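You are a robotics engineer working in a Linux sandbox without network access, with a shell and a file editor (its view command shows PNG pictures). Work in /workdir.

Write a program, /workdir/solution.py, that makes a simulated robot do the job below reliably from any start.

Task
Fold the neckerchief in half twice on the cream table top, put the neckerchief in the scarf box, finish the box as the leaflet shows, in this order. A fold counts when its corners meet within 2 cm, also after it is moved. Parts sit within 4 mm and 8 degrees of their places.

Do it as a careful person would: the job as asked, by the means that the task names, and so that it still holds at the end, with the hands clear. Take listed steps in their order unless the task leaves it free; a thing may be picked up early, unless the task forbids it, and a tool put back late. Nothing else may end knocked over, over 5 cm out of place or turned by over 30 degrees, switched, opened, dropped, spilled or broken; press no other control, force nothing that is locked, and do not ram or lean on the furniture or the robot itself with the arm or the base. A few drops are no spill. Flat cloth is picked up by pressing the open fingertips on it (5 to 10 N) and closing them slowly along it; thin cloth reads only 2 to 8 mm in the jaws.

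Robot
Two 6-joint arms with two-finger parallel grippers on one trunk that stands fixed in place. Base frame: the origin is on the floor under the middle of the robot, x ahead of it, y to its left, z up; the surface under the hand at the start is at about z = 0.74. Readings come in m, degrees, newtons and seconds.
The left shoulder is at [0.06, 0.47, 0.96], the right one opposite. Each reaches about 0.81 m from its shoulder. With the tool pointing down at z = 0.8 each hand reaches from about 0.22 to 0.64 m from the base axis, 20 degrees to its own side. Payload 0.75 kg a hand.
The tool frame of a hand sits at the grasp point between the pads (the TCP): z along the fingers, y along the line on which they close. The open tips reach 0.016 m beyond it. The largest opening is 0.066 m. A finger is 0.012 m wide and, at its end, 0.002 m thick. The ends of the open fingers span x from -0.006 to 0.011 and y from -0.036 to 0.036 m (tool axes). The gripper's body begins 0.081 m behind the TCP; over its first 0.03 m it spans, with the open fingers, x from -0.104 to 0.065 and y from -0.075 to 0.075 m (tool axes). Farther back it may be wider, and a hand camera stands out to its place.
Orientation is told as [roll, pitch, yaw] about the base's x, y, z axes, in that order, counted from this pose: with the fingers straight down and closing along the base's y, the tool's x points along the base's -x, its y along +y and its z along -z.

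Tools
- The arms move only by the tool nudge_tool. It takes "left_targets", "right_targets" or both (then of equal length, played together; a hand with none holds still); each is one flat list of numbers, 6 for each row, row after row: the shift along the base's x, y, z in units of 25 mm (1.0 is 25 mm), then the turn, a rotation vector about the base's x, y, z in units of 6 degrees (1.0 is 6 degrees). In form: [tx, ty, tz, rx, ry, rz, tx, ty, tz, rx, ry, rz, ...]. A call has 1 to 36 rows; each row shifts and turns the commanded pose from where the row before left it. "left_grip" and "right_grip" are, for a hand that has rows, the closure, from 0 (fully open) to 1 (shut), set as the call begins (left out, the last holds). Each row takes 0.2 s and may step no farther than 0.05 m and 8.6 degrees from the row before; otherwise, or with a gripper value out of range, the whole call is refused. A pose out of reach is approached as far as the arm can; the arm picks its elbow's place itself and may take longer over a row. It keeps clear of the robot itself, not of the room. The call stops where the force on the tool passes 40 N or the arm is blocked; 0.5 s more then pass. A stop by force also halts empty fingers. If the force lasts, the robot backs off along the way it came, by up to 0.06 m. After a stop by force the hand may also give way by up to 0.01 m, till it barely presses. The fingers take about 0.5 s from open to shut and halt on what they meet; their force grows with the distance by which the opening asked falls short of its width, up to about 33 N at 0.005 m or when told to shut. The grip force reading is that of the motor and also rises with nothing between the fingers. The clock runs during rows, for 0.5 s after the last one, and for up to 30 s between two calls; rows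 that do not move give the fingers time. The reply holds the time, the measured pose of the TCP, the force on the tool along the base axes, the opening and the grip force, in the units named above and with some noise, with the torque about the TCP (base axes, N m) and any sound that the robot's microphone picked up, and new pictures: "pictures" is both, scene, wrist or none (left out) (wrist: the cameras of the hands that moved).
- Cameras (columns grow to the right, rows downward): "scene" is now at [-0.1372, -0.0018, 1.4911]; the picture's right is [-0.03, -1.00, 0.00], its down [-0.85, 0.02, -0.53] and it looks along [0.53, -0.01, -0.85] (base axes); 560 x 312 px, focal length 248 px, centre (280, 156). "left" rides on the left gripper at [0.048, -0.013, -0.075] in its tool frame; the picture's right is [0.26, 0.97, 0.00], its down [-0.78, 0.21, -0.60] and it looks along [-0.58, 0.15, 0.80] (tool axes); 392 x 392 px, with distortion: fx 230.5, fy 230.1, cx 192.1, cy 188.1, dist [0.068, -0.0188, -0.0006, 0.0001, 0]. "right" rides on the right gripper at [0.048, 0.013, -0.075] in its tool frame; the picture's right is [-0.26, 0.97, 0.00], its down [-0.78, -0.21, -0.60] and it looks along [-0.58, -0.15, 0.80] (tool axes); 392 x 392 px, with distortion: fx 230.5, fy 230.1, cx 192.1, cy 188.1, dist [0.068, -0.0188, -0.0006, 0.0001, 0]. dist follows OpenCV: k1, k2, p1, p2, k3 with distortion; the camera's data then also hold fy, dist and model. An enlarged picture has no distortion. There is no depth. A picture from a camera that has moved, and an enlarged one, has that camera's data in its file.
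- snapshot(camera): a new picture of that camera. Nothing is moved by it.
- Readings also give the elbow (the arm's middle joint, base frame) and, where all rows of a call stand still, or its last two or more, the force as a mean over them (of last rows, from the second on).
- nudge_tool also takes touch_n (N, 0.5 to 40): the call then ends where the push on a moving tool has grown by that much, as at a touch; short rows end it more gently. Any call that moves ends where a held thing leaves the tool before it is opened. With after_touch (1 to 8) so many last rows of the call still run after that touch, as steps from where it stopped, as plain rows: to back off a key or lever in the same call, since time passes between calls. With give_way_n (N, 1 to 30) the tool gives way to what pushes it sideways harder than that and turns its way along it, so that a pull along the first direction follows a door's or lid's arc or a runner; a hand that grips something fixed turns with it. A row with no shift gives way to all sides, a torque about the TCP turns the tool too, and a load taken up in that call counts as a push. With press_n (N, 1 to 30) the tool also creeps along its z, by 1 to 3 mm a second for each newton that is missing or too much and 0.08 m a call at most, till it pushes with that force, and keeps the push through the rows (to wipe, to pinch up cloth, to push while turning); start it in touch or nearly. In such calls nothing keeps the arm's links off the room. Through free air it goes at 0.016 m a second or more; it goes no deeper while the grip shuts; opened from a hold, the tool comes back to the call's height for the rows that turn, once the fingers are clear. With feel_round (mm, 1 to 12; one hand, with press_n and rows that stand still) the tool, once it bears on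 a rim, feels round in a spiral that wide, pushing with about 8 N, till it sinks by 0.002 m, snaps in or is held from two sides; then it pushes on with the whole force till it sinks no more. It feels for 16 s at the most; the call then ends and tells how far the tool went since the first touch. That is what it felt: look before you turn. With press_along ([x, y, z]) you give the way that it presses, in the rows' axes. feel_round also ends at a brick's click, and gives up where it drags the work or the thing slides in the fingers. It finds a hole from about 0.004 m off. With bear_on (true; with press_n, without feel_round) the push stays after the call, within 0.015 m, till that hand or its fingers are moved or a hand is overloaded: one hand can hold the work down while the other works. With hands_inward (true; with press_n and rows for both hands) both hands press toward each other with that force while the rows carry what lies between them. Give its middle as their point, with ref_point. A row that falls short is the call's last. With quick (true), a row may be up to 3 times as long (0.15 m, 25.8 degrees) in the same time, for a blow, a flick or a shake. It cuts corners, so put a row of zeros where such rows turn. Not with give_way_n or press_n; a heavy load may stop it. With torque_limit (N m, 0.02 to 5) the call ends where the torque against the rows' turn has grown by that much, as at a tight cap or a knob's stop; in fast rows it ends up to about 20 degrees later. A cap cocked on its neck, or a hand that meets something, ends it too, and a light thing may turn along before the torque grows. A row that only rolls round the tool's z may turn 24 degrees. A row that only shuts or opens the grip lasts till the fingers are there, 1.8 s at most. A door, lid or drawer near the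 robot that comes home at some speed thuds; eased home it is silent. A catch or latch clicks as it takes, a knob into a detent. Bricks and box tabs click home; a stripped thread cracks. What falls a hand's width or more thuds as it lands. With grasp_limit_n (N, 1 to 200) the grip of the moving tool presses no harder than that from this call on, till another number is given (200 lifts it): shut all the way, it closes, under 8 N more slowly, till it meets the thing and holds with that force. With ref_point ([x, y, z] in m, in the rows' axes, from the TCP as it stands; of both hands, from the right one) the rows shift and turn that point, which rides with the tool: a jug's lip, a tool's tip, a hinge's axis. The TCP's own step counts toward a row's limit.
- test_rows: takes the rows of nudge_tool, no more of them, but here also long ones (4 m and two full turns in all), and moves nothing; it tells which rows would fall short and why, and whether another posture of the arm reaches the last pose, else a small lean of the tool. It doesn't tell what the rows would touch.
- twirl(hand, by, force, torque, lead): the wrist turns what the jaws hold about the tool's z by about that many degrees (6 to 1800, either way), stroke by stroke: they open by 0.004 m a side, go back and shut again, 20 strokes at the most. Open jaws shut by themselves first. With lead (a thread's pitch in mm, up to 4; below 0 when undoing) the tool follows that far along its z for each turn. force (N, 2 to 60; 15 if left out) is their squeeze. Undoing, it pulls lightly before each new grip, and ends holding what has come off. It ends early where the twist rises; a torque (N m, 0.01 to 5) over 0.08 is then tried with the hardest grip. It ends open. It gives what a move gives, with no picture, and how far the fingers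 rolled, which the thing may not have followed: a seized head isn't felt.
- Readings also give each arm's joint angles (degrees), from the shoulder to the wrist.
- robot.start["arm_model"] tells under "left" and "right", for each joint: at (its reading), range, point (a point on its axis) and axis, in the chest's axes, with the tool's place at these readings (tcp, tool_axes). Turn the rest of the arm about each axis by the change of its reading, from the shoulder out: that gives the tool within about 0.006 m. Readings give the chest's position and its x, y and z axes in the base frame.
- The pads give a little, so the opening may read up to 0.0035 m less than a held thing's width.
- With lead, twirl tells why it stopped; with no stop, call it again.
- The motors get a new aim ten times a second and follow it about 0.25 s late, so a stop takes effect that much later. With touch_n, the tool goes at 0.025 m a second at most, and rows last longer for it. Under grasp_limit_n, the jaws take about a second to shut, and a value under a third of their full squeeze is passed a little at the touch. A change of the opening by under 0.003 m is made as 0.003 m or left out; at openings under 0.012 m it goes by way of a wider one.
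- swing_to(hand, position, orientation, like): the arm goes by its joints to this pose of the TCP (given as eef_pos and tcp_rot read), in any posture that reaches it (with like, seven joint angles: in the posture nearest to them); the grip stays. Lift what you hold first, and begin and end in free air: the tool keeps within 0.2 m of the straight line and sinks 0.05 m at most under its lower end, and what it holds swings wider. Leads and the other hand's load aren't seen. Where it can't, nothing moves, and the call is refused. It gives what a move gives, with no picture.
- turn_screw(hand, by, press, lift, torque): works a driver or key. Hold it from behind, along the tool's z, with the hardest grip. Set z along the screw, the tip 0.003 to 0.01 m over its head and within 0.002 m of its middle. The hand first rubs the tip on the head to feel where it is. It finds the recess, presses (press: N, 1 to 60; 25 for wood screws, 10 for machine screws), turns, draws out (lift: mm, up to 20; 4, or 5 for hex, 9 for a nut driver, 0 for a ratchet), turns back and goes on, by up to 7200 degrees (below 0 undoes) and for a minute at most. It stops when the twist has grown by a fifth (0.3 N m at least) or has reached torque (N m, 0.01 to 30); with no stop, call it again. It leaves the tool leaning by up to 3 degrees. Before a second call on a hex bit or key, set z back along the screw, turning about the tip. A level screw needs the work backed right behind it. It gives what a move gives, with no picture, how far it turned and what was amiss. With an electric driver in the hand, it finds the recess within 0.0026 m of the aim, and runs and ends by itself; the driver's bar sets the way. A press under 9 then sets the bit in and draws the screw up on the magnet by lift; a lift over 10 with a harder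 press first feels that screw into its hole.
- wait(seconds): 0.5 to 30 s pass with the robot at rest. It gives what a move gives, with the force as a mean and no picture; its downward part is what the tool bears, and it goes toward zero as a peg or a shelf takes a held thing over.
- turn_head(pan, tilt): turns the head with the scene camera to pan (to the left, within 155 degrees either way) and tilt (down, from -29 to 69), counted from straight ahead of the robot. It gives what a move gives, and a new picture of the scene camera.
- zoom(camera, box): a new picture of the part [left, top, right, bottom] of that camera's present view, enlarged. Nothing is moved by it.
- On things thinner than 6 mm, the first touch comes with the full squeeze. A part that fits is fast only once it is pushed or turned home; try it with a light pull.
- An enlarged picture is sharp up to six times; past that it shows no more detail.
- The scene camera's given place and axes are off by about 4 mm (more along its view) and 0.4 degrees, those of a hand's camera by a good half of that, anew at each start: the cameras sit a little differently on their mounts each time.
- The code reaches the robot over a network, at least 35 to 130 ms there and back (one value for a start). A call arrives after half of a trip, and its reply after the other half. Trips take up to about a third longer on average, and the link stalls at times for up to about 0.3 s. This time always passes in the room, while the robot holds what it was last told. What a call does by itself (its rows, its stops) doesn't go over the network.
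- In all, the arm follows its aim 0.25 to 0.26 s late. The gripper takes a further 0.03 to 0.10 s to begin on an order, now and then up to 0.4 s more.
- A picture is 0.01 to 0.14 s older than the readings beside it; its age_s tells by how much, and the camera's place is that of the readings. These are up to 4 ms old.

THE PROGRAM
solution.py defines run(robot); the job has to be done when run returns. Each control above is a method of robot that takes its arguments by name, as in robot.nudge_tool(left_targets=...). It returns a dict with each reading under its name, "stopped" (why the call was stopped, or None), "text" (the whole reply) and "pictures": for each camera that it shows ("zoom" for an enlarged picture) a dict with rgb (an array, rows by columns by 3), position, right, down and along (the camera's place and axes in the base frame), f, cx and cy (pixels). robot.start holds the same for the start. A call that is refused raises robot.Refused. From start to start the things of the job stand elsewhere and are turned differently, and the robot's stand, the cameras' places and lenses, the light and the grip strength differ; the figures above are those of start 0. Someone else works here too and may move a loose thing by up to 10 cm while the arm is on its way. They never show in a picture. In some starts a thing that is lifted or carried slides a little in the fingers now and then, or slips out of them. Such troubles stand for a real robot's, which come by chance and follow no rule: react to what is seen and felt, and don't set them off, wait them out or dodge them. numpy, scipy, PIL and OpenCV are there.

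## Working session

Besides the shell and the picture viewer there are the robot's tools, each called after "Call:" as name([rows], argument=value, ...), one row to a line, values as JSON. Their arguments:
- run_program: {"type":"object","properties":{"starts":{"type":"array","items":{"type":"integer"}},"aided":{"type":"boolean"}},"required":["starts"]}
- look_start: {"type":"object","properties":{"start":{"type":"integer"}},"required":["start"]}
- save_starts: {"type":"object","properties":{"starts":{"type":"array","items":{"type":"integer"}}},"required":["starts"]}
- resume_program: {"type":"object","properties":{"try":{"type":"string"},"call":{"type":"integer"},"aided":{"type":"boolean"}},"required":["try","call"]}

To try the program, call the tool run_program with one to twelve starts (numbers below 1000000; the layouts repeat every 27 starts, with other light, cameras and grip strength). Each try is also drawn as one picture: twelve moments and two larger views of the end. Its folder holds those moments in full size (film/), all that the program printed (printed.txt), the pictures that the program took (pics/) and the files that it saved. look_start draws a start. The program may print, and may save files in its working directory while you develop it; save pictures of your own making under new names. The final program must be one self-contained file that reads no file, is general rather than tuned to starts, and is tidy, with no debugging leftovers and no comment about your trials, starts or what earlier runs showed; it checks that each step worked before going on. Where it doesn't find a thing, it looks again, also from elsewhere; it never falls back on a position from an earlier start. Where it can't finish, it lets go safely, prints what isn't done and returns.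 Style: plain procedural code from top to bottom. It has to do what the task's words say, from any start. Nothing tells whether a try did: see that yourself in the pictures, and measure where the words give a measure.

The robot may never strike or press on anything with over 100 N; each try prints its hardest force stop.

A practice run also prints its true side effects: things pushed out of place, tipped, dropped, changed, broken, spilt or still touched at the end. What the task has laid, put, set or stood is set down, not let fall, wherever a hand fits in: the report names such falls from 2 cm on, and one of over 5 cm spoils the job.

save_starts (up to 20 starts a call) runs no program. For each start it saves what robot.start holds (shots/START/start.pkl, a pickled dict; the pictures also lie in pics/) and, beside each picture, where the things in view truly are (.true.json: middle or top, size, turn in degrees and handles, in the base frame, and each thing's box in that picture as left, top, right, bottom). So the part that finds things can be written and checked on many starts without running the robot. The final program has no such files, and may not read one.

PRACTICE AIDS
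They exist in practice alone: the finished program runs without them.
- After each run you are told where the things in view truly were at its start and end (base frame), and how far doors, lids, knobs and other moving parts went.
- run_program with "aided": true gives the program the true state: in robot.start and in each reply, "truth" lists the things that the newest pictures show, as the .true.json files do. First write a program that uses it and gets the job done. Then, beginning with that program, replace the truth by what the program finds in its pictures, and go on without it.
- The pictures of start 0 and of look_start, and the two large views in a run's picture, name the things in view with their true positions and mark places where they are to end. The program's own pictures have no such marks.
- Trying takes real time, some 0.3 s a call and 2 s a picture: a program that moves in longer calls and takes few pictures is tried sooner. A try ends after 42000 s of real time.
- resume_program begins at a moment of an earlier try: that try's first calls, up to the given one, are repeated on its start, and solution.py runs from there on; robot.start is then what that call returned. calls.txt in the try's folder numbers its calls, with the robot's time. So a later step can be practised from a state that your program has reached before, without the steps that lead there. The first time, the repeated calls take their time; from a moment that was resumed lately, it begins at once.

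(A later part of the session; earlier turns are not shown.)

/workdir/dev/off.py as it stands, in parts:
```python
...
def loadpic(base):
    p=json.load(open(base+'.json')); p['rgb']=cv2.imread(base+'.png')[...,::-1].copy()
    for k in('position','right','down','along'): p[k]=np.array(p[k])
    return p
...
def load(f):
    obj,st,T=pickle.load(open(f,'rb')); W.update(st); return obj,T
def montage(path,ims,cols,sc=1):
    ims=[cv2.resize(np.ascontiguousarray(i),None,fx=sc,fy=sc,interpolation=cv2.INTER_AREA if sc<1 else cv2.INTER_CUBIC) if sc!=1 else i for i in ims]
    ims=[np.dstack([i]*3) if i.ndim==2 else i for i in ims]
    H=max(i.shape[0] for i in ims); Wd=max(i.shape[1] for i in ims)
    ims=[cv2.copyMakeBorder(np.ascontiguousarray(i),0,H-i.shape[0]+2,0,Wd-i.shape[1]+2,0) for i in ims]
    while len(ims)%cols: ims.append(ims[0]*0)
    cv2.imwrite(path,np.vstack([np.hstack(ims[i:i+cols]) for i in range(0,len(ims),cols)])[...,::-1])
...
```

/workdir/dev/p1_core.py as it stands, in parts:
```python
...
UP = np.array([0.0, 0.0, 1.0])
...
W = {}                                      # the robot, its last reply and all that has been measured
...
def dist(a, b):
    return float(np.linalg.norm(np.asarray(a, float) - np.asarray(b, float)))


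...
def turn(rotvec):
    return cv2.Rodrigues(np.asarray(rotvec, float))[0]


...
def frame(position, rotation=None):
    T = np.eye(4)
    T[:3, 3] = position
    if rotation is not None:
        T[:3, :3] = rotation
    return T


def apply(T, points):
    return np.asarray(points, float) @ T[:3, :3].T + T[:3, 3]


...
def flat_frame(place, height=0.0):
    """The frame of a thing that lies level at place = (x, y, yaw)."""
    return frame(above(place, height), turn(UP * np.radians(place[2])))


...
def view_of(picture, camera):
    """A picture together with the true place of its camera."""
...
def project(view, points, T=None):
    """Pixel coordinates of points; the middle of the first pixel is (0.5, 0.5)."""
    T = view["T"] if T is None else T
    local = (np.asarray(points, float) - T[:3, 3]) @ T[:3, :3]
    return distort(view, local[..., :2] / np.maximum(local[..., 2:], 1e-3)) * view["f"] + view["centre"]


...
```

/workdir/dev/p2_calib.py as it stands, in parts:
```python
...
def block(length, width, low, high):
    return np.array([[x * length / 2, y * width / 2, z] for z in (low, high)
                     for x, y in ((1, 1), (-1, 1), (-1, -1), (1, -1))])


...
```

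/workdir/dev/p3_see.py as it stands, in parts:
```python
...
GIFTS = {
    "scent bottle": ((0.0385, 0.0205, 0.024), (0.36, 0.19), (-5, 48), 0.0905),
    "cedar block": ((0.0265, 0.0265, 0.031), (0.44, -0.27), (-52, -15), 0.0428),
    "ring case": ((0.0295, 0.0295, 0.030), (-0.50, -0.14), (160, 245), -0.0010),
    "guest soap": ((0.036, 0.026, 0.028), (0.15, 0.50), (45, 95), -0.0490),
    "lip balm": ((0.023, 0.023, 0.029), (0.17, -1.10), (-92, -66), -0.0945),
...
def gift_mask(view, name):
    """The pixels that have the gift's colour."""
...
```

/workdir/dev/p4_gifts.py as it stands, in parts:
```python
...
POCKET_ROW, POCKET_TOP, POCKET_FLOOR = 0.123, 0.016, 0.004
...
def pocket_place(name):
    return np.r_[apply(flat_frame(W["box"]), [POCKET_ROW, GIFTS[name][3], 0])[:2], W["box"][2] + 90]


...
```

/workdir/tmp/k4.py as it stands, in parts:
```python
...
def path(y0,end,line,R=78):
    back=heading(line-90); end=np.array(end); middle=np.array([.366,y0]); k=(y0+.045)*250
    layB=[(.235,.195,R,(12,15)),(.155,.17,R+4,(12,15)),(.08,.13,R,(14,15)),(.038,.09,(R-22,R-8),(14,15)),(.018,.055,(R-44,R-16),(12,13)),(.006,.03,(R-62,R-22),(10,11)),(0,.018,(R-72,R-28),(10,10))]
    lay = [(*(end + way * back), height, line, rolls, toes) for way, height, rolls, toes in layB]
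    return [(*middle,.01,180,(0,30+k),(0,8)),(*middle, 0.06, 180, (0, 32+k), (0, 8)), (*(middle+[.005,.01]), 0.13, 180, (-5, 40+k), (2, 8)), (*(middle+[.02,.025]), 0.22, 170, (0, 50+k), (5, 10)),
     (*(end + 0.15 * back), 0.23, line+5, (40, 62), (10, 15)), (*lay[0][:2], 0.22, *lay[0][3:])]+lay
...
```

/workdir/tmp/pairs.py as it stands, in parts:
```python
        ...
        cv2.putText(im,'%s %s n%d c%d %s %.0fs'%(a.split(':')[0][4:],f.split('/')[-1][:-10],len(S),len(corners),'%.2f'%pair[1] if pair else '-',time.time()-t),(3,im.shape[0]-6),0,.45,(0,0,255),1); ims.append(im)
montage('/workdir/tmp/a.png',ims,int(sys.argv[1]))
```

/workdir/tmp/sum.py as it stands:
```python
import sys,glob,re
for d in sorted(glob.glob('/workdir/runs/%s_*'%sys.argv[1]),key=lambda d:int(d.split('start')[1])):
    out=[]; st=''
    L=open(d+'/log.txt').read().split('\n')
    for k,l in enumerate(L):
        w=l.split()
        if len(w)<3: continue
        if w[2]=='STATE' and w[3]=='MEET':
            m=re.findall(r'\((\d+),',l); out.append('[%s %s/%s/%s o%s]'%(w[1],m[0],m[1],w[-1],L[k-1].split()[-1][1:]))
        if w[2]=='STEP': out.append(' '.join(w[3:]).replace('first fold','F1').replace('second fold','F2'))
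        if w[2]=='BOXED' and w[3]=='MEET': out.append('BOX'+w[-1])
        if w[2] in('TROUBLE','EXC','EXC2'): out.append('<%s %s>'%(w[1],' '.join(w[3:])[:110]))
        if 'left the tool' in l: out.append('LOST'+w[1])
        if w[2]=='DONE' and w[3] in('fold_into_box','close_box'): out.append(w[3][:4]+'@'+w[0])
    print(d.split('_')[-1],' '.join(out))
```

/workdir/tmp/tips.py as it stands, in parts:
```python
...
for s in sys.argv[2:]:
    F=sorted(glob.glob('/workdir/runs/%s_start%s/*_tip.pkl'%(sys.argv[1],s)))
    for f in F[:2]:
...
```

```bash
cd /workdir; cat tmp/m_carry.py | head -50; python3 tmp/sum.py 095 | sed 's/\[[^]]*\]//g' | cut -c1-700
```

```text
def e2(V):
    plan=see_cloth(); c=meet('start'); h='right'; W['box']=np.array([.388,-.4364,0])
    pts=plan['low']+cloth_outline(plan)[0]*plan['cell']
    (cx,cy),(a,b),ang=cv2.minAreaRect(pts.astype(np.float32)); note('rect',cx,cy,a,b,ang)
    way=wrap(ang,90)+90; n=heading(way); mid=np.array([cx,cy]); edge=mid-n*cloth_ends(plan,mid,-n); note('edge',edge,way)
    if 'MOCK' in globals(): way=95; n=heading(way); edge=np.array([.358,-.149]); mid=edge+.1*n
    mode='scoop'
    yaw=way-90
    if mode=='plough':
        w=.045; T=tool_pose(above(edge+n*(w/2-.008),.007),yaw,10,way)
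    else:
        w=.035; T=tool_pose(above(edge+n*(w/2*.707-.008),.002+w/2*.707),yaw,45,way)
        L=tool_pose(above(mid+n*.02,.006),-90,10,-90); swing({'left':shifted(L,UP*.07)},grips={'left':0.05}); come_down({'left':L},.05); still(['left'],6,press_n=4,bear_on=True)
    swing({h:shifted(T,UP*.07)},grips={h:w}); come_down({h:T},w)
    still([h],6,press_n=4,press_along=[0,0,-1]); p0=tips(h); V.append(hand_view(h))
    nudge({h:[np.r_[n*.002,0,0,0,0]]*(10 if mode=='plough' else 16)+[np.zeros(6)]*2},press_n=4,press_along=[0,0,-1]); note('moved',(tips(h)-p0)*1000); V.append(hand_view(h))
    still([h],10,{h:0},press_n=5,press_along=[0,0,-1],grasp_limit_n=8); note('shut',opening(h)); V.append(hand_view(h)); meet('shut')
    if mode!='plough': lift(['left'],.06); park('left')
    lift([h],.02); note('lifted',opening(h)); mark('held')
    box=flat_frame(W['box']); centre=apply(box,[-.03,0,0])[:2]; b=90+wrap(W['box'][2],90)
    if np.dot(centre-W['box'][:2],[1,0])>0: note('box flipped?',W['box'])
    def at(d,z,lean): return tool_pose(above(centre+heading(b)*d,z),b-90,lean,b)
    glide({h:[at(.19,.08,40),at(.12,.08,40)]},step=.02,rest=1); V.append(look_at([above((.36,-.3),0)],.2))
    glide({h:[at(-.02,.07,40)]},step=.02,rest=1); V.append(look_at([above((.36,-.3),0)],.2)); meet('over')
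    glide({h:[at(-.07,.05,30),at(-.09,.025,20)]},step=.015,rest=1); meet('in'); note('tips',tips(h),opening(h))
    still([h],3,{h:.02}); lift([h],.08); park(h); meet('boxed'); V.append(look_at([above(centre,0)],.16))

OPT.update(end=.305,pre=.008,layA=[(.235,.185,56),(.155,.165,54),(.08,.125,50),(.038,.08,46),(.018,.05,42),(.006,.03,40),(0,.016,38)],
  layB=[(.235,.185,15,.16,90),(.155,.165,10,.14,90),(.08,.125,0,.11,85),(.04,.08,-6,.075,72),(.018,.05,-10,.045,60),(.006,.03,-12,.028,55),(0,.016,-12,.018,52)])
def e1(V):
    if 'MOCK' in globals():
        spots={'left':(np.array([.44,.17]),-85,0),'right':(np.array([.44,-.19]),95,0)}; globals()['close_look']=lambda h,p,xy:xy; first_fold(None,spots); park(*HANDS)
        spots={'left':(np.array([.3,-.045]),-180,0),'right':(np.array([.47,-.045]),0,6)}
        for h in HANDS[::-1]: hover({h:spots[h]},.1)
        note(take_and_lay(spots,'left','right')); park(*HANDS); return
    park(*HANDS); plan=see_cloth(); spots=middle_spots(plan,by_edges(flat_part(plan))); note('ok',first_fold(plan,spots))
    park(*HANDS); meet('fold1'); plan=see_cloth(); V.append(plan['view']); mark('fold1')
    edge=[e for e in by_edges(flat_part(plan)) if (3,0) in e and (3,2) in e][0]
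    note('ok',second_fold(plan,edge)); park(*HANDS); meet('fold2'); V.append(see_cloth()['view']); mark('fold2')
@guarded
def run(V):
    lay_out()
    (e1 if CALLS[0]<200 else e2)(V)
start0  heap  F1  F2  F2  corners  F1   F2 BOX8 fold@564 clos@1051
start1  heap  heap  heap  F1  heap  heap  heap <#474 fold_into_box Trouble('the neckerchief is not folded and in the box') fold_into_box<stage> <#687 pack_gift Trouble('the ring case cannot be reached') move_gift<pack_gift<stage> clos@1454
start2  heap  LOST#192 heap  heap  heap  heap  heap  F1  corners  heap <#513 fold_into_box Trouble('the neckerchief is not folded and in the box') fold_into_box<stage> LOST#529 <#745 pack_gift Trouble('the scent bottle is not in its pocket') pack_gift<stage> LOST#884 <#964 pack_gift Trouble('the guest soap is not in its pocket') pack_gift<stage> clos@1784
start5  <#145 the left arm cannot carry the cloth to  leaning_poses<haul<haul_both<lay_away<spread_from_heap>  heap  heap  heap  heap  <#478 the left arm cannot carry the cloth to  leaning_poses<haul<haul_both<lay_away<spread_from_heap> <#486 fold_into_box Trouble('the neckerchief is not folded and in the box') fold_into_box<stage> LOST#633 <#731 pack_gift Trouble('the guest soap cannot be reached') move_gift<pack_gift<stage> clos@1474
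start6  heap  F1  corners  F1   F2 BOX9 fold@576 <#414 pack_gift Trouble('the scent bottle cannot be reached') move_gift<pack_gift<stage> <#462 pack_gift Trouble('the cedar block cannot be reached') move_gift<pack_gift<stage> <#590 pack_gift Trouble('the guest soap cannot be reached') move_gift<pack_gift<stage> clos@984
start9  heap  heap  corners  corners  F1   F2  heap  heap  heap  heap <#520 fold_into_box Trouble('the neckerchief is not folded and in the box') fold_into_box<stage> LOST#535 <#759 pack_gift Trouble('the scent bottle is not in its pocket') pack_gift<stage> <#827 pack_gift Trouble('the cedar block cannot be reached') move_gift<pack_gift<stage> clos@1753
start11 LOST#110  heap  corners  F1   F2  heap  heap  heap  heap  corners  F1 <#525 fold_into_box Trouble('the neckerchief is not folded and in the box') fold_into_box<stage> <#958 pack_gift Trouble('the cedar block is not in its pocket') pack_gift<stage> <#1285 pack_gift Trouble('the ring case is not in its pocket') pack_gift<stage> <#1418 pack_gift Trouble('the guest soap is not in its pocket') pack_gift<stage> clos@2348
start12  heap  heap  heap  LOST#344 heap  heap  heap  heap  heap  heap  heap <#520 fold_into_box Trouble('the neckerchief is not folded and in the box') fold_into_box<stage> <#781 pack_gift Trouble('the guest soap cannot be reached') move_gift<pack_gift<stage> clos@1385
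start16  heap  heap  heap  heap  heap  heap  heap <#504 fold_into_box Trouble('the neckerchief is not folded and in the box') fold_into_box<stage> clos@1365
start21  heap  heap  heap  heap  F1  corners <#499 fold_into_box Trouble('the neckerchief is not folded and in the box') fold_into_box<stage> clos@1443
start23  heap  corners  F1  corners  heap  heap  heap  heap  heap <#488 fold_into_box Trouble('the neckerchief is not folded and in the box') fold_into_box<stage> clos@1378
start24  LOST#113 heap  heap  heap  heap  heap  heap  heap <#508 fold_into_box Trouble('the neckerchief is not folded and in the box') fold_into_box<stage> LOST#697 <#797 pack_gift Trouble('the ring case is not in its pocket') pack_gift<stage> clos@1564
```

```bash
cd /workdir; sed -n '/MARK gifts/,/MARK lid/p' runs/095_start6/log.txt | cut -c1-170 | head -120
```

```text
576 #337 MARK gifts 337
576 #346 gift_in scent bottle scene [ 0.561  0.302 91.108] 0.27
576 #346 pack scent bottle [ 0.561  0.302 91.108] None inf
576 #346 move left scent bottle [ 0.561  0.302 91.108] (270, 0) [ 0.34  -0.017 45.   ]
589 #348 gift_in scent bottle left [ 0.561  0.303 90.926] 0.72
597 #356 at grip [-2.147  0.982 -1.715]
600 #357 gripped 0.0382 12.9 [-2.359  0.081 -2.024]
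613 #365 set down [ 0.601 -1.393 -0.186]
623 #378 gift_in scent bottle scene [ 0.339 -0.02  45.621] 0.28
623 #378 pack scent bottle [ 0.339 -0.02  45.621] (0, 0) 0.09234709808222004
633 #380 gift_in scent bottle right [ 0.339 -0.019 46.9  ] 0.49
640 #386 at grip [-0.193 -0.394  0.367]
642 #387 gripped 0.0203 12.7 [ 0.115 -1.502 -0.959]
659 #398 over [ 0.527  2.11  18.172] [ 0.229 -0.033  0.345] [5.7, 0.5, -0.6] 0.0203
662 #399 pressed [ 1.016 -0.916 10.597] [-0.556  0.058 -0.007] [-4.1, 0.3, 8.9] 0.0203
664 #400 more [ 2.772 -1.22   5.73 ] [-0.664  0.091  0.165] [-5.8, -1.1, 13.2] 0.0203
666 #401 more [ 2.877 -1.415  5.528] [-0.664  0.091  0.165] [-6.5, 0.2, 14.9] 0.0203
673 #413 seated? scent bottle [ 0.003 -0.001 -5.96 ] 1.7253695133196172
673 #414 gift_in scent bottle scene [ 0.518 -0.399 91.93 ] 1.05
673 #414 pack scent bottle [ 0.518 -0.399 91.93 ] (0, 0) 10.175599314397038
673 #414 move left scent bottle [ 0.518 -0.399 91.93 ] None None
673 #414 EXC pack_gift Trouble('the scent bottle cannot be reached') move_gift<pack_gift<stage
673 #423 gift_in cedar block scene [ 0.381 -0.678 46.695] 0.84
673 #423 pack cedar block [ 0.381 -0.678 46.695] (270, 0) 0.07375010495067454
683 #425 gift_in cedar block right [ 0.383 -0.678 45.714] 0.28
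691 #433 at grip [-1.373  1.574 -1.727]
694 #434 gripped 0.0261 16.2 [-0.869 -0.202 -1.017]
710 #446 over [ 1.3    3.222 18.766] [ 0.609 -0.11   0.291] [-5.9, 0.2, 1.7] 0.0261
712 #447 pressed [ 1.242  0.561 13.04 ] [ 0.104 -0.159  0.336] [-5.8, 0.2, 10.6] 0.0262
712 #448 !! nudge_tool stopped in row 5 (right hand): it sank and bears again, or is held from two sides; the commanded pose is now the measured one []
718 #448 felt [ 1.017 -4.03   6.97 ] [-0.812 -0.099  0.559] [2.7, -0.2, -0.1] 0.0261
721 #449 more [ 0.957 -7.419  3.712] [-1.517 -0.055  0.601] [-8.2, 0.1, 13.0] 0.0261
728 #461 seated? cedar block [  0.002   0.001 -88.089] 1.7734866462948053
728 #462 gift_in cedar block scene [ 0.52  -0.444  1.211] 1.12
728 #462 pack cedar block [ 0.52  -0.444  1.211] (0, 0) 9.618564783962439
728 #462 move left cedar block [ 0.52  -0.444  1.211] None None
728 #462 EXC pack_gift Trouble('the cedar block cannot be reached') move_gift<pack_gift<stage
728 #471 gift_in ring case scene [  0.549   0.398 -33.99 ] 0.22
728 #471 pack ring case [  0.549   0.398 -33.99 ] None inf
728 #471 move left ring case [  0.549   0.398 -33.99 ] (0, 0) [  0.34   -0.017 315.   ]
743 #473 gift_in ring case left [ 0.55   0.399 54.933] 0.44
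750 #479 at grip [-0.437  0.656 -2.027]
752 #480 gripped 0.0293 12.7 [-2.033  1.151 -3.812]
765 #487 set down [-0.461 -1.237 -0.43 ]
775 #500 gift_in ring case scene [ 0.338 -0.02  45.576] 0.21
775 #500 pack ring case [ 0.338 -0.02  45.576] (0, 0) 0.09353797551860588
784 #502 gift_in ring case right [ 0.338 -0.019 46.165] 0.34
791 #508 at grip [ 0.598 -0.453 -0.331]
794 #509 gripped 0.0291 15.8 [ 0.797  0.374 -0.178]
810 #519 over [-0.087 -0.797 20.157] [-0.14  -0.218  0.252] [1.6, -1.0, 2.4] 0.0291
812 #520 pressed [ 0.479 -0.17   1.91 ] [-0.244 -0.313  0.329] [-4.5, 0.3, 16.4] 0.0291
819 #532 seated? ring case [  0.002  -0.    -92.057] 1.096073900690559
819 #532 DONE pack_gift ring case
819 #540 seated? guest soap [ -0.054  -0.142 -47.348] 2.2093119124244214
819 #541 gift_in guest soap scene [ 0.459 -0.679 46.78 ] 0.56
819 #541 pack guest soap [ 0.459 -0.679 46.78 ] (270, 0) 0.10987173327455918
826 #543 gift_in guest soap right [ 0.459 -0.678 44.317] 0.30
832 #547 at grip [ 0.875 -0.431 -0.179]
834 #548 gripped 0.0354 12.5 [ 0.407 -0.112 -0.634]
846 #557 over [ 0.391  3.503 18.52 ] [ 0.82  -0.012  0.008] [-7.6, 0.4, 2.3] 0.0354
849 #558 pressed [ 0.202 -0.195 12.2  ] [0.222 0.045 0.042] [-7.0, 0.2, 8.8] 0.0354
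851 #559 more [ 0.515 -4.68   4.999] [-0.47  -0.091 -0.223] [-6.7, 0.5, 10.3] 0.0354
857 #571 seated? guest soap [  0.003  -0.001 -11.079] 1.9742764665947101
857 #572 gift_in guest soap scene [ 0.516 -0.535 81.405] 1.34
857 #580 seated? guest soap [  0.003  -0.001 -10.976] 1.8707730413776391
857 #581 gift_in guest soap scene [ 0.516 -0.534 80.231] 2.32
857 #589 seated? guest soap [  0.003  -0.001 -11.038] 1.9915713003081559
857 #590 gift_in guest soap scene [ 0.514 -0.535 83.366] 1.17
857 #590 pack guest soap [ 0.514 -0.535 83.366] (270, 0) 9.607319484446647
857 #590 move left guest soap [ 0.514 -0.535 83.366] None None
857 #590 EXC pack_gift Trouble('the guest soap cannot be reached') move_gift<pack_gift<stage
857 #598 seated? lip balm [  0.024  -0.096 -47.311] 2.0055348934072184
857 #599 gift_in lip balm scene [ 0.537 -0.678 45.001] 0.35
857 #599 pack lip balm [ 0.537 -0.678 45.001] (270, 0) 0.15084808033041705
872 #601 gift_in lip balm right [ 0.538 -0.677 45.501] 0.28
876 #604 at grip [ 0.163 -0.335  1.173]
879 #605 gripped 0.0222 12.9 [-2.495 -0.417 -2.27 ]
892 #615 over [ 0.109 -0.371 19.834] [-0.011  0.041 -0.111] [-1.6, -0.8, 2.7] 0.0222
894 #616 pressed [-0.489 -1.341  3.657] [-0.092  0.129 -0.115] [-5.7, 1.4, 15.3] 0.0222
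900 #628 seated? lip balm [-0.    -0.     2.088] 0.34595970343991156
900 #628 DONE pack_gift lip balm
900 #630 END [ 0.452 -0.552  0.747  0.45  -0.553  0.749  0.449 -0.545  0.745  0.455 -0.547  0.747] 0.26
900 #630 END MEET [(3, 1, 0), (6, 3, 0)] max 9
900 #630 MARK lid 630
```

```bash
cd /workdir; cat > tmp/gifts.py <<'E'
import sys; sys.path.insert(0,'dev')
from off import *
for d in sorted(glob.glob('runs/%s_*'%sys.argv[1]),key=lambda d:int(d.split('start')[1])):
    f=glob.glob(d+'/*_x.pkl')
    if not f: continue
    V,T=load(f[0])
    if len(sys.argv)>2: print(json.dumps(T)[:3500]); break
    b=[t for k,t in T.items() if k=='scarf box'][0]
    B=np.linalg.inv(frame(b['centre'],turn(UP*np.radians(W['box'][2]))))
    o=[]
    for n in GIFTS:
        t=[t for k,t in T.items() if n in k]
        if not t: o.append(n[:5]+' ?'); continue
        t=t[0]; p=apply(B,t['centre']); o.append('%s %+.0f %+.0f z%.1f'%(n[:5],(p[0]-POCKET_ROW)*1000,(p[1]-GIFTS[n][3])*1000,(t['centre'][2]-.74-GIFTS[n][0][2]/2)*1000))
    print(d.split('_')[-1],' | '.join(o))
E
python3 tmp/gifts.py 095 x;  python3 tmp/gifts.py 095; cat runs/095_start6/printed.txt | tail -5; ls runs/095_start6/pics | tail -5; ls runs/095_start6/pics | wc -l
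```

```text
{"neckerchief": {"name": "neckerchief", "centre": [0.357, -0.37, 0.747], "corners": [[0.466, -0.448, 0.745], [0.437, -0.263, 0.765], [0.245, -0.29, 0.745], [0.273, -0.482, 0.75]], "top_z": 0.765, "own_corners": [[0.466, -0.448, 0.745], [0.462, -0.449, 0.752], [0.458, -0.447, 0.745], [0.461, -0.45, 0.746]], "lies_open": 0.26}, "scarf box top": {"name": "scarf box", "top": [0.365, -0.383, 0.744], "size": [0.244, 0.243], "yaw": -90.0}, "scarf box lid": {"name": "scarf box lid", "centre": [0.397, -0.383, 0.786], "size": [0.258, 0.318, 0.052], "yaw": -90.0, "tilt": 0, "foot_top_z": [0.76, 0.812]}, "scent bottle": {"name": "scent bottle", "centre": [0.52, -0.294, 0.76], "size": [0.039, 0.021, 0.033], "yaw": 89.0, "tilt": 0, "foot_top_z": [0.744, 0.777]}, "cedar block": {"name": "cedar block", "centre": [0.52, -0.342, 0.759], "size": [0.027, 0.027, 0.031], "yaw": -1.0, "tilt": 0, "foot_top_z": [0.744, 0.775]}, "ring case": {"name": "ring case", "centre": [0.518, -0.385, 0.759], "size": [0.03, 0.03, 0.03], "yaw": 0.0, "tilt": 0, "foot_top_z": [0.744, 0.774]}, "guest soap": {"name": "guest soap", "centre": [0.518, -0.434, 0.758], "size": [0.036, 0.026, 0.028], "yaw": 90.0, "tilt": 0, "foot_top_z": [0.744, 0.772]}, "lip balm": {"name": "lip balm", "centre": [0.517, -0.479, 0.758], "size": [0.023, 0.023, 0.029], "yaw": -1.0, "tilt": 0, "foot_top_z": [0.744, 0.773]}, "scarf box": {"name": "scarf box", "centre": [0.396, -0.384, 0.76], "size": [0.25, 0.31, 0.04], "yaw": -90.0, "tilt": 0, "foot_top_z": [0.74, 0.78]}, "cream table top top": {"name": "cream table top", "top": [0.56, 0.0, 0.74], "size": [1.39, 0.73], "yaw": -90.0}, "leaflet": {"name": "leaflet", "centre": [0.801, -0.324, 0.873], "size": [0.42, 0.193, 0.265], "yaw": -88.0, "tilt": 0, "foot_top_z": [0.74, 1.005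]}, "ribbon reel": {"name": "ribbon reel", "centre": [0.84, 0.6, 0.754], "size": [0.08, 0.08, 0.028], "yaw": -90.0, "tilt": 0, "foot_top_z": [0.74, 0.768]}}
start0 scent +0 +1 z8.0 | cedar +1 +0 z3.5 | ring  -1 +1 z4.0 | guest -1 +0 z4.0 | lip b -1 +1 z3.5
start1 scent -1 +0 z8.0 | cedar +1 +1 z3.5 | ring  +0 -0 z4.0 | guest -1 -1 z4.0 | lip b -0 -1 z3.5
start2 scent -138 +55 z-2.0 | cedar -1 +1 z3.5 | ring  +0 +1 z4.0 | guest +3 +1 z7.0 | lip b +0 +1 z3.5
start5 scent +0 -0 z8.0 | cedar -0 -1 z3.5 | ring  +0 -1 z4.0 | guest +0 +0 z4.0 | lip b -1 -1 z3.5
start6 scent +0 -0 z8.0 | cedar -0 -1 z3.5 | ring  +0 +0 z4.0 | guest +1 +0 z8.0 | lip b -1 -1 z3.5
start9 scent -103 +101 z-2.0 | cedar -2 +1 z7.5 | ring  +1 +0 z4.0 | guest -1 +0 z4.0 | lip b +2 -0 z3.5
start11 scent +1 -0 z8.0 | cedar -21 +138 z-0.5 | ring  -58 +181 z0.0 | guest +66 -67 z4.0 | lip b +0 -1 z3.5
start12 scent +1 -0 z8.0 | cedar -1 -1 z3.5 | ring  -1 +0 z4.0 | guest +1 +0 z4.0 | lip b -1 -0 z3.5
start16 scent -1 +1 z8.0 | cedar -1 +1 z3.5 | ring  -0 +2 z4.0 | guest +0 +1 z4.0 | lip b -0 +1 z3.5
start21 scent -1 +1 z8.0 | cedar +1 +1 z3.5 | ring  +1 +2 z4.0 | guest +0 +2 z4.0 | lip b -0 +1 z3.5
start23 scent -0 +1 z8.0 | cedar -1 +2 z3.5 | ring  -1 +2 z4.0 | guest -0 +1 z4.0 | lip b +1 -1 z3.5
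start24 scent +1 -1 z8.0 | cedar -1 -0 z3.5 | ring  +1 +1 z10.0 | guest +0 -0 z4.0 | lip b -1 -1 z3.5
737_zoom.png
738_scene.json
738_scene.png
739_zoom.json
739_zoom.png
582
```

```bash
cd /workdir; cat > tmp/seat.py <<'E'
import sys; sys.path.insert(0,'dev')
from off import *
import re,os
ims=[]
for a in sys.argv[1:]:
    r,c=a.split(':'); d='runs/%s_start%s'%tuple(r.split('_'))
    V,T=load(glob.glob(d+'/*_x.pkl')[0])
    for c in c.split(','):
        f=[f for k in (0,1,-1,2,-2,3) for f in glob.glob(d+'/pics/%03d_*.png'%(int(c)+k))][0]
        im=cv2.imread(f)[...,::-1].copy(); cv2.putText(im,r+' '+os.path.basename(f),(5,20),0,.6,(0,255,0),2); ims.append(im)
montage('tmp/a.png',ims,3,.7)
E
head -5 runs/095_start6/calls.txt; grep -n '^41[0-4]\b' runs/095_start6/calls.txt | cut -c1-150; ls runs/095_start6/pics | sed -n '250,262p'; ls runs/095_start6/pics/*.png | wc -l; grep -c 'zoom\|snapshot\|pictures' runs/095_start6/calls.txt; wc -l runs/095_start6/calls.txt
```

```text
1 2.6 s nudge_tool
2 3.8 s turn_head
3 3.8 s snapshot
4 4.1 s zoom
5 4.2 s snapshot
410:410 674.3 s zoom
411:411 674.4 s snapshot
412:412 674.8 s zoom
413:413 674.9 s zoom
414:414 675.0 s zoom
367_zoom.png
368_zoom.json
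368_zoom.png
369_zoom.json
369_zoom.png
370_zoom.json
370_zoom.png
371_scene.json
371_scene.png
372_scene.json
372_scene.png
373_scene.json
373_scene.png
291
244
700 runs/095_start6/calls.txt
```

```bash
cd /workdir; cat runs/095_start6/pics/368_zoom.json | cut -c1-600; echo; python3 - <<'E'
import glob,os
L=[l.split() for l in open('runs/095_start6/calls.txt')]
z=[int(l[0]) for l in L if l[-1]=='zoom']; P=sorted(glob.glob('runs/095_start6/pics/*_zoom.png')); print(len(z),len(P),P[0],z[:3], sorted(os.listdir('runs/095_start6/pics'))[:8])
E
```

```text
{"position": [-0.1239, -0.0, 1.5096], "right": [-0.0002, -1.0, 0.0], "down": [-0.6944, 0.0001, -0.7196], "along": [0.7196, -0.0001, -0.6944], "f": 581.6, "cx": 448.5, "cy": 62.4, "age_s": 0.025}

149 149 runs/095_start6/pics/004_zoom.png [4, 6, 17] ['000_left.json', '000_left.png', '000_right.json', '000_right.png', '000_scene.json', '000_scene.png', '002_scene.json', '002_scene.png']
```

```bash
cd /workdir; cat >> dev/off.py <<'E'
def run_dir(r): return '/workdir/runs/%s_start%s'%tuple(r.split('_'))
def zoom_at(d,call):
    """the zoom picture taken at (or last before) this call; W must be loaded"""
    z=[int(l.split()[0]) for l in open(d+'/calls.txt') if l.split()[-1]=='zoom']; P=sorted(glob.glob(d+'/pics/*_zoom.png'),key=lambda f:int(f.split('/')[-1].split('_')[0]))
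    k=max(i for i,c in enumerate(z) if c<=call)
    return view_of(loadpic(P[k][:-4]),'scene')
E
cat > tmp/seat.py <<'E'
import sys; sys.path.insert(0,'dev')
from off import *
import re,os
ims=[]
for a in sys.argv[1:]:
    r,c=a.split(':'); d=run_dir(r)
    V,T=load(glob.glob(d+'/*_x.pkl')[0]); log=open(d+'/log.txt').read()
    for c in c.split(','):
        m=re.search(r'#%s seated\? (\w+ \w+)'%c,log); name=m.group(1)
        v=zoom_at(d,int(c)); im=v['rgb'].copy(); mask=gift_mask(v,name)
        cv2.drawContours(im,cv2.findContours(mask,cv2.RETR_EXTERNAL,cv2.CHAIN_APPROX_NONE)[0],-1,(0,255,255),1)
        P=project(v,apply(flat_frame(pocket_place(name),POCKET_FLOOR),block(*GIFTS[name][0][:2],.012,GIFTS[name][0][2])))
        cv2.polylines(im,[cv2.convexHull(P.astype(np.int32))],True,(0,255,0),1)
        cv2.putText(im,r+' '+c,(5,20),0,.6,(0,255,0),2); ims.append(im[:,100:460])
montage('tmp/a.png',ims,4,.9)
E
grep -h 'seated?' runs/095_start{9,24,12}/log.txt | awk '{print $2,$4,$NF}' | tr '\n' ';' | cut -c1-1500; python3 tmp/seat.py 095_6:413,461,532,571,628
```

```text
#746 scent 1.2957667232632848;#826 cedar 1.237633191181498;#895 ring 1.0757143578065358;#903 guest 1.9045027067658642;#936 guest 0.6217556929741656;#944 lip 1.8660840141179802;#973 lip 0.670315131884639;#582 scent 0.8287482729008202;#650 cedar 0.7301014025042413;#740 ring 2.002181769718259;#747 ring 1.980720494124391;#754 ring 2.011157478674067;#761 ring 2.0173645580942017;#768 ring 2.0097791006325068;#775 ring 1.9850361466444066;#782 ring 1.998678055277561;#789 ring 2.0085348757241883;#796 ring 2.0056487577412807;#803 guest 2.171960141212209;#833 guest 1.0412166185641685;#839 lip 1.5933111081625253;#861 lip 1.7661361342580248;#895 lip 0.657760235866102;#591 scent 1.1041893794362239;#661 cedar 0.6035369580782449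;#729 ring 0.6922842637721728;#737 guest 2.065393010543317;#750 guest 1.704734639197177;#780 guest 2.857955821138488;#789 lip 1.7457189884931283;#821 lip 0.39409082498263454;
```

View /workdir/tmp/a.png

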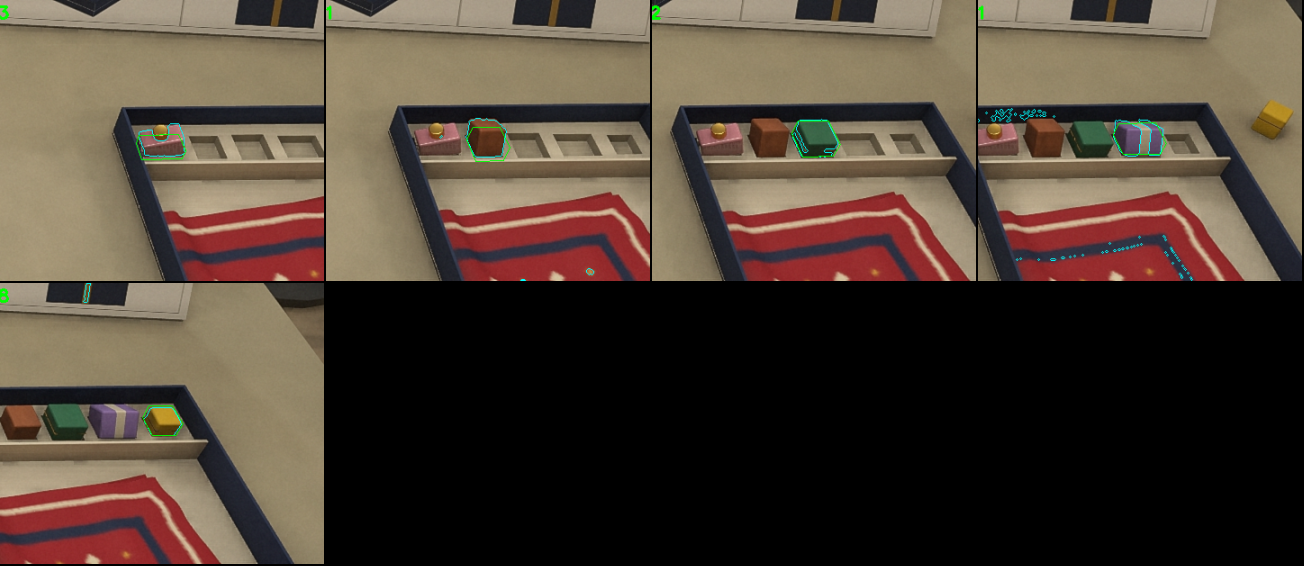

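```bash
cd /workdir; for s in 2 5 9 24; do echo == $s; grep -B4 -A7 'left the tool' runs/095_start$s/log.txt | sed -n '/gripped/,$p' | grep -v 'gift_in\|seated' | cut -c1-200 | head -16; done; grep -n 'left the tool' runs/095_start*/log.txt | cut -c1-150; ls runs/095_start2; cat runs/095_start2/printed.txt | tail
```

```text
== 2
1007 #526 gripped 0.0382 14.2 [ 2.023  0.714 -0.342]
1010 #529 !! nudge_tool stopped in row 7 (left hand): the held thing left the tool; the commanded pose is now the measured one []
1033 #540 pack scent bottle [ 0.594  0.552 98.919] None inf
1033 #540 move left scent bottle [ 0.594  0.552 98.919] (270, 0) [ 0.34  -0.026 45.   ]
1047 #545 at grip [-0.056 -1.045  0.781]
1049 #546 gripped 0.0384 12.5 [-1.967 -1.282 -2.926]
1066 #554 set down [-0.974  0.365  0.129]
--
1509 #875 pack guest soap [ 0.583 -0.467 90.89 ] (270, 0) 0.0015525571196910448
1521 #880 at grip [-1.307 -0.019 -0.356]
1523 #881 gripped 0.0352 14.1 [-2.618 -0.122 -1.618]
1526 #884 !! nudge_tool stopped in row 10 (right hand): the held thing left the tool; the commanded pose is now the measured one []
== 5
1200 #630 gripped 0.0295 13.9 [-0.707  0.696 -3.338]
1202 #633 !! nudge_tool stopped in row 7 (left hand): the held thing left the tool; the commanded pose is now the measured one []
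1222 #644 pack ring case [0.552 0.398 3.006] None inf
1222 #644 move left ring case [0.552 0.398 3.006] (0, 0) [  0.34   -0.027 315.   ]
1237 #649 at grip [-1.157  0.423 -0.217]
1239 #650 gripped 0.0295 14.1 [-2.065  0.836 -1.726]
1252 #657 set down [-0.716 -0.867 -0.687]
== 9
1038 #532 gripped 0.0381 13.0 [-1.334 -0.902  0.005]
1040 #535 !! nudge_tool stopped in row 5 (left hand): the held thing left the tool; the commanded pose is now the measured one []
1063 #546 pack scent bottle [ 0.412  0.559 89.683] None inf
1063 #546 move left scent bottle [ 0.412  0.559 89.683] (270, 0) [ 0.28  -0.023 45.   ]
1078 #553 at grip [-1.376 -0.808 -1.969]
1080 #554 gripped 0.0383 12.6 [-2.063 -0.862 -1.874]
1098 #563 set down [0.18  0.332 0.617]
== 24
1278 #694 gripped 0.0292 13.7 [ 0.799  0.206 -0.257]
1281 #697 !! nudge_tool stopped in row 10 (right hand): the held thing left the tool; the commanded pose is now the measured one []
1296 #710 pack ring case [ 0.324 -0.141 37.819] (0, 0) 0.09311559734193456
1308 #714 at grip [ 0.689 -0.034 -0.01 ]
1310 #715 gripped 0.0293 13.9 [-0.335 -0.867 -0.922]
1330 #727 over [ 1.387  0.994 19.412] [ 0.311 -0.357 -0.31 ] [1.4, -0.8, -0.2] 0.0292
1332 #728 pressed [ 4.742  0.557 13.254] [ 0.288 -1.049 -0.18 ] [-4.6, -0.6, 11.6] 0.0293
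runs/095_start11/log.txt:26:182 #110 !! nudge_tool stopped in row 13 (right hand): the held thing left the tool; the commanded pose is now the measure
runs/095_start12/log.txt:130:644 #344 !! nudge_tool stopped in row 12 (right hand): the held thing left the tool; the commanded pose is now the measur
runs/095_start2/log.txt:68:358 #192 !! nudge_tool stopped in row 7 (left hand): the held thing left the tool; the commanded pose is now the measured o
runs/095_start2/log.txt:234:1010 #529 !! nudge_tool stopped in row 7 (left hand): the held thing left the tool; the commanded pose is now the measured
runs/095_start2/log.txt:335:1526 #884 !! nudge_tool stopped in row 10 (right hand): the held thing left the tool; the commanded pose is now the measur
runs/095_start24/log.txt:32:202 #113 !! nudge_tool stopped in row 14 (right hand): the held thing left the tool; the commanded pose is now the measure
runs/095_start24/log.txt:260:1281 #697 !! nudge_tool stopped in row 10 (right hand): the held thing left the tool; the commanded pose is now the measu
runs/095_start5/log.txt:249:1202 #633 !! nudge_tool stopped in row 7 (left hand): the held thing left the tool; the commanded pose is now the measured
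runs/095_start9/log.txt:241:1040 #535 !! nudge_tool stopped in row 5 (left hand): the held thing left the tool; the commanded pose is now the measured
1033_lid.pkl
1040_lid.pkl
1059_lid.pkl
1068_lid.pkl
1082_lid.pkl
1101_lid.pkl
1106_lid.pkl
110_state.pkl
1128_x.pkl
138_state.pkl
155_tip.pkl
177_close_left.pkl
177_tip.pkl
194_tip.pkl
216_state.pkl
249_state.pkl
266_tip.pkl
286_tip.pkl
308_state.pkl
335_state.pkl
352_tip.pkl
372_close_left.pkl
372_tip.pkl
394_state.pkl
395_close_left.pkl
395_close_right.pkl
421_state.pkl
422_close_left.pkl
422_close_right.pkl
449_state.pkl
473_tip.pkl
493_tip.pkl
calls.txt
film
film.png
log.txt
mark_1026_lid.pkl
mark_108_look.pkl
mark_136_look.pkl
mark_168_PC.pkl
mark_206_hang1.pkl
mark_214_look.pkl
mark_247_look.pkl
mark_277_PC.pkl
mark_298_hang1.pkl
mark_306_look.pkl
mark_333_look.pkl
mark_363_PC.pkl
mark_384_hang1.pkl
mark_392_look.pkl
mark_409_hangA.pkl
mark_419_look.pkl
mark_435_hang1.pkl
mark_447_look.pkl
mark_484_PC.pkl
mark_505_hang1.pkl
mark_513_gifts.pkl
mark_513_look.pkl
pics
printed.txt
solution.py
```

```bash
cd /workdir; sed -n '/#554 set down/,/#6[23]. /p' runs/095_start2/log.txt | cut -c1-170 | head -22; echo; sed -n '/#563 set down/,/#6[23]. /p' runs/095_start9/log.txt | cut -c1-170 | head -22; echo; sed -n '/#884 !!/,/#92. /p' runs/095_start2/log.txt | cut -c1-170 | head -22
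```

```text
1066 #554 set down [-0.974  0.365  0.129]
1075 #565 gift_in scent bottle scene [ 0.343 -0.028 50.068] 0.71
1075 #565 pack scent bottle [ 0.343 -0.028 50.068] (0, 0) 0.05327004927612187
1084 #567 gift_in scent bottle right [ 0.345 -0.027 50.501] 1.20
1093 #575 at grip [-1.185 -1.539 -1.943]
1095 #576 gripped 0.0322 13.9 [-0.162 -0.141 -1.072]
1104 #587 gift_in scent bottle scene [ 0.347 -0.029 51.131] 0.71
1104 #587 pack scent bottle [ 0.347 -0.029 51.131] (0, 0) 0.04298081984900329
1113 #589 gift_in scent bottle right [ 0.35  -0.029 54.392] 1.14
1118 #593 at grip [0.375 0.149 0.71 ]
1122 #594 gripped 0.0319 13.9 [1.165 0.054 1.615]
1132 #605 gift_in scent bottle scene [ 0.348 -0.03  56.994] 0.66
1132 #605 pack scent bottle [ 0.348 -0.03  56.994] (0, 0) 0.0010525562221584295
1140 #607 gift_in scent bottle right [ 0.351 -0.029 57.797] 1.09
1145 #611 at grip [ 0.038 -0.679 -0.16 ]
1147 #612 gripped 0.032 13.6 [ 0.661 -0.14   0.421]
1156 #623 gift_in scent bottle scene [ 0.355 -0.032 56.963] 0.62

1098 #563 set down [0.18  0.332 0.617]
1108 #574 gift_in scent bottle scene [ 0.282 -0.027 46.002] 0.93
1108 #574 pack scent bottle [ 0.282 -0.027 46.002] (0, 0) 0.11958383881607748
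1117 #576 gift_in scent bottle right [ 0.279 -0.028 47.161] 1.19
1125 #582 at grip [0.086 0.78  0.998]
1127 #583 gripped 0.0321 16.1 [-0.026  0.489  0.888]
1137 #594 gift_in scent bottle scene [ 0.283 -0.029 49.853] 0.83
1137 #594 pack scent bottle [ 0.283 -0.029 49.853] (0, 0) 0.09070235492181258
1147 #596 gift_in scent bottle right [ 0.281 -0.031 49.96 ] 1.22
1154 #602 at grip [ 0.581 -0.171 -0.337]
1156 #603 gripped 0.0321 13.1 [ 0.066 -0.563 -0.866]
1166 #614 gift_in scent bottle scene [ 0.286 -0.032 50.637] 0.84
1166 #614 pack scent bottle [ 0.286 -0.032 50.637] (0, 0) 0.08186395305034627
1175 #616 gift_in scent bottle right [ 0.283 -0.033 51.018] 1.16
1179 #619 at grip [0.649 0.096 0.948]
1181 #620 gripped 0.0324 12.7 [ 1.372 -0.029  0.557]

1526 #884 !! nudge_tool stopped in row 10 (right hand): the held thing left the tool; the commanded pose is now the measured one []
1534 #893 seated? guest soap [ 0.009 -0.     4.445] 2.0396361763974036
1534 #894 gift_in guest soap scene [ 0.525 -0.345 98.616] 1.34
1534 #900 seated? guest soap [ 0.009 -0.     4.373] 2.0470865238573626
1534 #901 gift_in guest soap scene [ 0.525 -0.345 98.12 ] 1.43
1534 #907 seated? guest soap [ 0.01  -0.001 -3.044] 2.1359071915828536
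1534 #908 gift_in guest soap scene [ 0.525 -0.345 99.053] 1.35
1534 #914 seated? guest soap [ 0.009 -0.     4.015] 2.2459648447276153
1534 #915 gift_in guest soap scene [ 0.525 -0.345 99.093] 1.36
1534 #921 seated? guest soap [ 0.009 -0.     4.381] 2.0870981554639036
```

```bash
cd /workdir; cat runs/076*/log.txt | cut -c1-200 | tail -22; echo; tail -14 runs/092*/log.txt | cut -c1-200; sed -n '/^def scoop/,/^def [a-r]/p' runs/092*/solution.py | head -40; sed -n '/MARK heldB/,/MARK gifts/p' runs/095_start0/log.txt | cut -c1-170
```

```text
420 #250 resumed 250 ['stopped', 'text', 'time_s', 'left_eef_pos', 'left_tcp_rot', 'left_ft_force']
420 #254 start [0.245 0.029 0.742 0.245 0.027 0.741 0.251 0.046 0.741 0.24  0.01  0.741] 0.26
420 #254 start MEET [(2, 1, 0), (18, 2, 0)] max 38
420 #254 rect 0.3487294912338257 -0.04994349926710129 0.21004293859004974 0.20280006527900696 5.19443941116333
420 #254 edge [ 0.358 -0.149] 95.19443941116333
432 #262 down [array([-0.967,  3.142, -0.38 ])]
444 #271 down [array([-0.908, -0.941,  1.821])]
450 #274 moved [-4.015 31.613  1.203]
455 #276 shut 0.0049
455 #278 shut [0.249 0.025 0.742 0.249 0.024 0.741 0.255 0.042 0.741 0.243 0.007 0.741] 0.24
455 #278 shut MEET [(1, 1, 0), (18, 2, 0)] max 37
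466 #282 lifted 0.0029
466 #282 MARK held 282
472 #287 over [ 0.263 -0.337  0.746  0.261 -0.342  0.746  0.269 -0.314  0.755  0.262 -0.332  0.746] 0.22
472 #287 over MEET [(5, 1, 0), (5, 3, 0)] max 30
474 #289 in [ 0.266 -0.383  0.747  0.263 -0.388  0.746  0.272 -0.357  0.745  0.265 -0.377  0.745] 0.24
474 #289 in MEET [(6, 1, 0), (6, 3, 0)] max 32
474 #289 tips [ 0.361 -0.53   0.767] 0.0027
480 #294 boxed [ 0.266 -0.383  0.747  0.263 -0.388  0.746  0.272 -0.357  0.745  0.265 -0.377  0.745] 0.26
480 #294 boxed MEET [(6, 1, 0), (6, 3, 0)] max 32

403 #226 ok True
409 #229 fold2 [ 0.562 -0.007  0.744  0.561 -0.011  0.745  0.561 -0.015  0.741  0.563 -0.012  0.741] 0.27
409 #229 fold2 MEET [(4, 1, 0), (4, 3, 2)] max 9
409 #230  [ 0.562 -0.007  0.744  0.561 -0.011  0.745  0.561 -0.015  0.741  0.563 -0.012  0.741] 0.27
409 #230 UV fold2 [ 3. -0. -3.  0.] [-3. -1.  2.  1.]
409 #231 MARK fold2 231
421 #239 down [array([1.489, 0.584, 2.207])]
434 #248 down [array([1.576, 0.492, 4.47 ])]
438 #251 slide [ 5.658 11.983 18.889] [-4.3, -4.6, 5.1]
440 #252 slide [11.911 29.262 16.936] [-3.4, -7.1, 7.4]
441 #253 slide [13.447 35.368 16.855] [-4.0, -6.6, 8.1]
445 #255 scooped 0.0 39.2894172668457 79.51052703224684
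454 #260 scooped [ 0.564 -0.013  0.744  0.562 -0.017  0.745  0.563 -0.021  0.741  0.565 -0.017  0.741] 0.25
454 #260 scooped MEET [(4, 3, 2), (5, 1, 0)] max 9
def scoop_fold(plan, way):
    """The right hand slides one finger under the last fold and shuts, while the left one holds the cloth down.

    way: from the fold into the cloth. Gives the direction in which the fingers lean, or None.
    """
    middle, way = square_of(plan, way)
    edge = middle - heading(way) * cloth_ends(plan, middle, -heading(way))
    toward, span = max(way, outward("right", edge) + 25), 0.035
    slant = 1 / np.cos(np.radians(toward - way))
    holding = tool_pose(above(middle + 0.02 * heading(way), 0.006), -70, 12)
    scooping = tool_pose(above(edge + heading(toward) * (0.354 * span - 0.011 * slant), 0.002 + 0.354 * span), toward - 90, 45, toward)
    for hand, T, width, bear in (("left", holding, 0.05, True), ("right", scooping, span, False)):
        swing({hand: shifted(T, UP * 0.07)}, grips={hand: width})
        come_down({hand: T}, width)
        still([hand], 6, press_n=4, press_along=[0, 0, -1], bear_on=bear)
    peek("scoop", ["right"])
    slide("right", heading(toward), OPT["slide"] * slant)
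    peek("slid", ["right"])
    still(["right"], 10, {"right": 0}, press_n=5, press_along=[0, 0, -1], grasp_limit_n=8)
    note("scooped", opening("right"), way, toward)
    peek("scooped", ["right"])
    park("left")
    lift(["right"], 0.02)
    return (way, toward) if holds_cloth("right") else None


def draw_into_box(way, toward):
527 #297 MARK heldB 297
533 #298 bar [array([-2., -1., -8.]), array([ 3.,  0., -5.])] [0.0036, 0.0022]
535 #299 bar [array([-1.,  0., -7.]), array([ 1.,  1., -5.])] [0.0036, 0.0022]
535 #300 hangB [0.662 0.072 0.761 0.666 0.077 0.773 0.633 0.052 0.749 0.642 0.055 0.75 ] 0.1
535 #300 MARK hangB 300
538 #301 bar [array([ 0.,  6., -4.]), array([-7., -6.,  0.])] [0.0034, 0.002]
538 #302 laidB [ 0.565 -0.009  0.741  0.56  -0.014  0.75   0.555 -0.015  0.741  0.564 -0.011  0.741] 0.23
538 #302 laidB MEET [(2, 3, 0), (10, 2, 1)] max 12
538 #302 MARK laidB 302
548 #308 STATE [ 0.565 -0.009  0.741  0.56  -0.014  0.75   0.555 -0.015  0.741  0.564 -0.011  0.741] 0.25
548 #308 STATE MEET [(2, 3, 0), (10, 2, 1)] max 12
560 #312 STEP second fold
564 #316 MARK look 316
564 #318 BOXED [ 0.461 -0.45   0.746  0.457 -0.449  0.752  0.453 -0.448  0.745  0.456 -0.452  0.746] 0.26
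564 #318 BOXED MEET [(5, 3, 0), (5, 3, 2)] max 8
564 #318 DONE fold_into_box
564 #318 MARK gifts 318
```

```bash
cd /workdir
cat > tmp/fl.py <<'E'
import sys; sys.path.insert(0,'dev')
from off import *
for f in sorted(glob.glob('runs/%s_*/*_state.pkl'%sys.argv[1])+glob.glob('runs/%s_*/*_boxed.pkl'%sys.argv[1])):
    v,T=load(f)
    if 'neckerchief' not in T: continue
    c=np.array(T['neckerchief']['own_corners']); d=sorted(dist(c[i],c[j]) for i in range(4) for j in range(i))
    if d[1]<.07 and T['neckerchief']['lies_open']>.2: print(f[5:].replace('start',''),np.round(np.array(d)*1000).astype(int)[[0,1,2,5]],T['neckerchief']['lies_open'],end=' | ')
E
python3 tmp/fl.py 095; cat tmp/states.py
```

```text
095_0/183_state.pkl [ 17  17 384 400] 0.49 | 095_0/202_state.pkl [ 17  17 384 400] 0.49 | 095_0/221_state.pkl [ 17  17 384 400] 0.49 | 095_0/272_state.pkl [ 11  13 391 397] 0.5 | 095_0/308_state.pkl [ 2 10 10 12] 0.25 | 095_0/318_boxed.pkl [5 5 7 8] 0.26 | 095_1/284_state.pkl [ 13  15 382 394] 0.51 | 095_11/230_state.pkl [ 16  17 372 399] 0.51 | 095_11/276_state.pkl [13 14 18 28] 0.25 | 095_11/284_state.pkl [13 14 19 29] 0.27 | 095_2/421_state.pkl [ 27  40 353 413] 0.51 | 095_2/449_state.pkl [ 23  31 305 357] 0.47 | 095_21/476_state.pkl [ 27  43 375 396] 0.53 | 095_23/190_state.pkl [ 14  20 388 402] 0.51 | 095_6/232_state.pkl [ 40  59 355 425] 0.52 | 095_6/287_state.pkl [ 12  13 392 397] 0.51 | 095_6/324_state.pkl [ 5  6 10 13] 0.25 | 095_6/337_boxed.pkl [3 6 7 9] 0.26 | 095_9/315_state.pkl [ 15  19 382 400] 0.5 | 095_9/358_state.pkl [ 8 32 32 57] 0.26 | 095_9/366_state.pkl [ 8 32 32 57] 0.27 | import sys; sys.path.insert(0,'/workdir/dev')
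from off import *
# usage: states.py cols scale run_start:call ...
ims=[]
for a in sys.argv[3:]:
    d,calls=a.split(':'); d=glob.glob('/workdir/runs/'+d.replace('_','_start'))[0]
    F=sorted(glob.glob(d+'/*_state.pkl')+glob.glob(d+'/*_boxed.pkl'),key=lambda f:int(f.split('/')[-1].split('_')[0]))
    F=[f for f in F if 'mark' not in f]
    for c in calls.split(','):
        f=F[int(c[1:])] if c[0]=='i' else [f for f in F if int(f.split('/')[-1].split('_')[0])==int(c)][0]
        v,T=load(f); y=cloth_middle(); plan=cloth_plan(v,np.array([.2,y-.3]),np.array([.72,y+.3]))
        im=draw_corners(v,plan,[],T,float(sys.argv[2])); cv2.putText(im,a.split(':')[0]+' '+f.split('/')[-1][:-10],(3,14),0,.45,(0,0,255),1); ims.append(im)
montage('/workdir/tmp/a.png',ims,int(sys.argv[1]))
```

```bash
cd /workdir; python3 tmp/states.py 4 0.95 095_0:183,272,308 095_1:284 095_11:230,284 095_23:190 095_6:232,287,324 095_9:315,366
```

```text
(no output)
```

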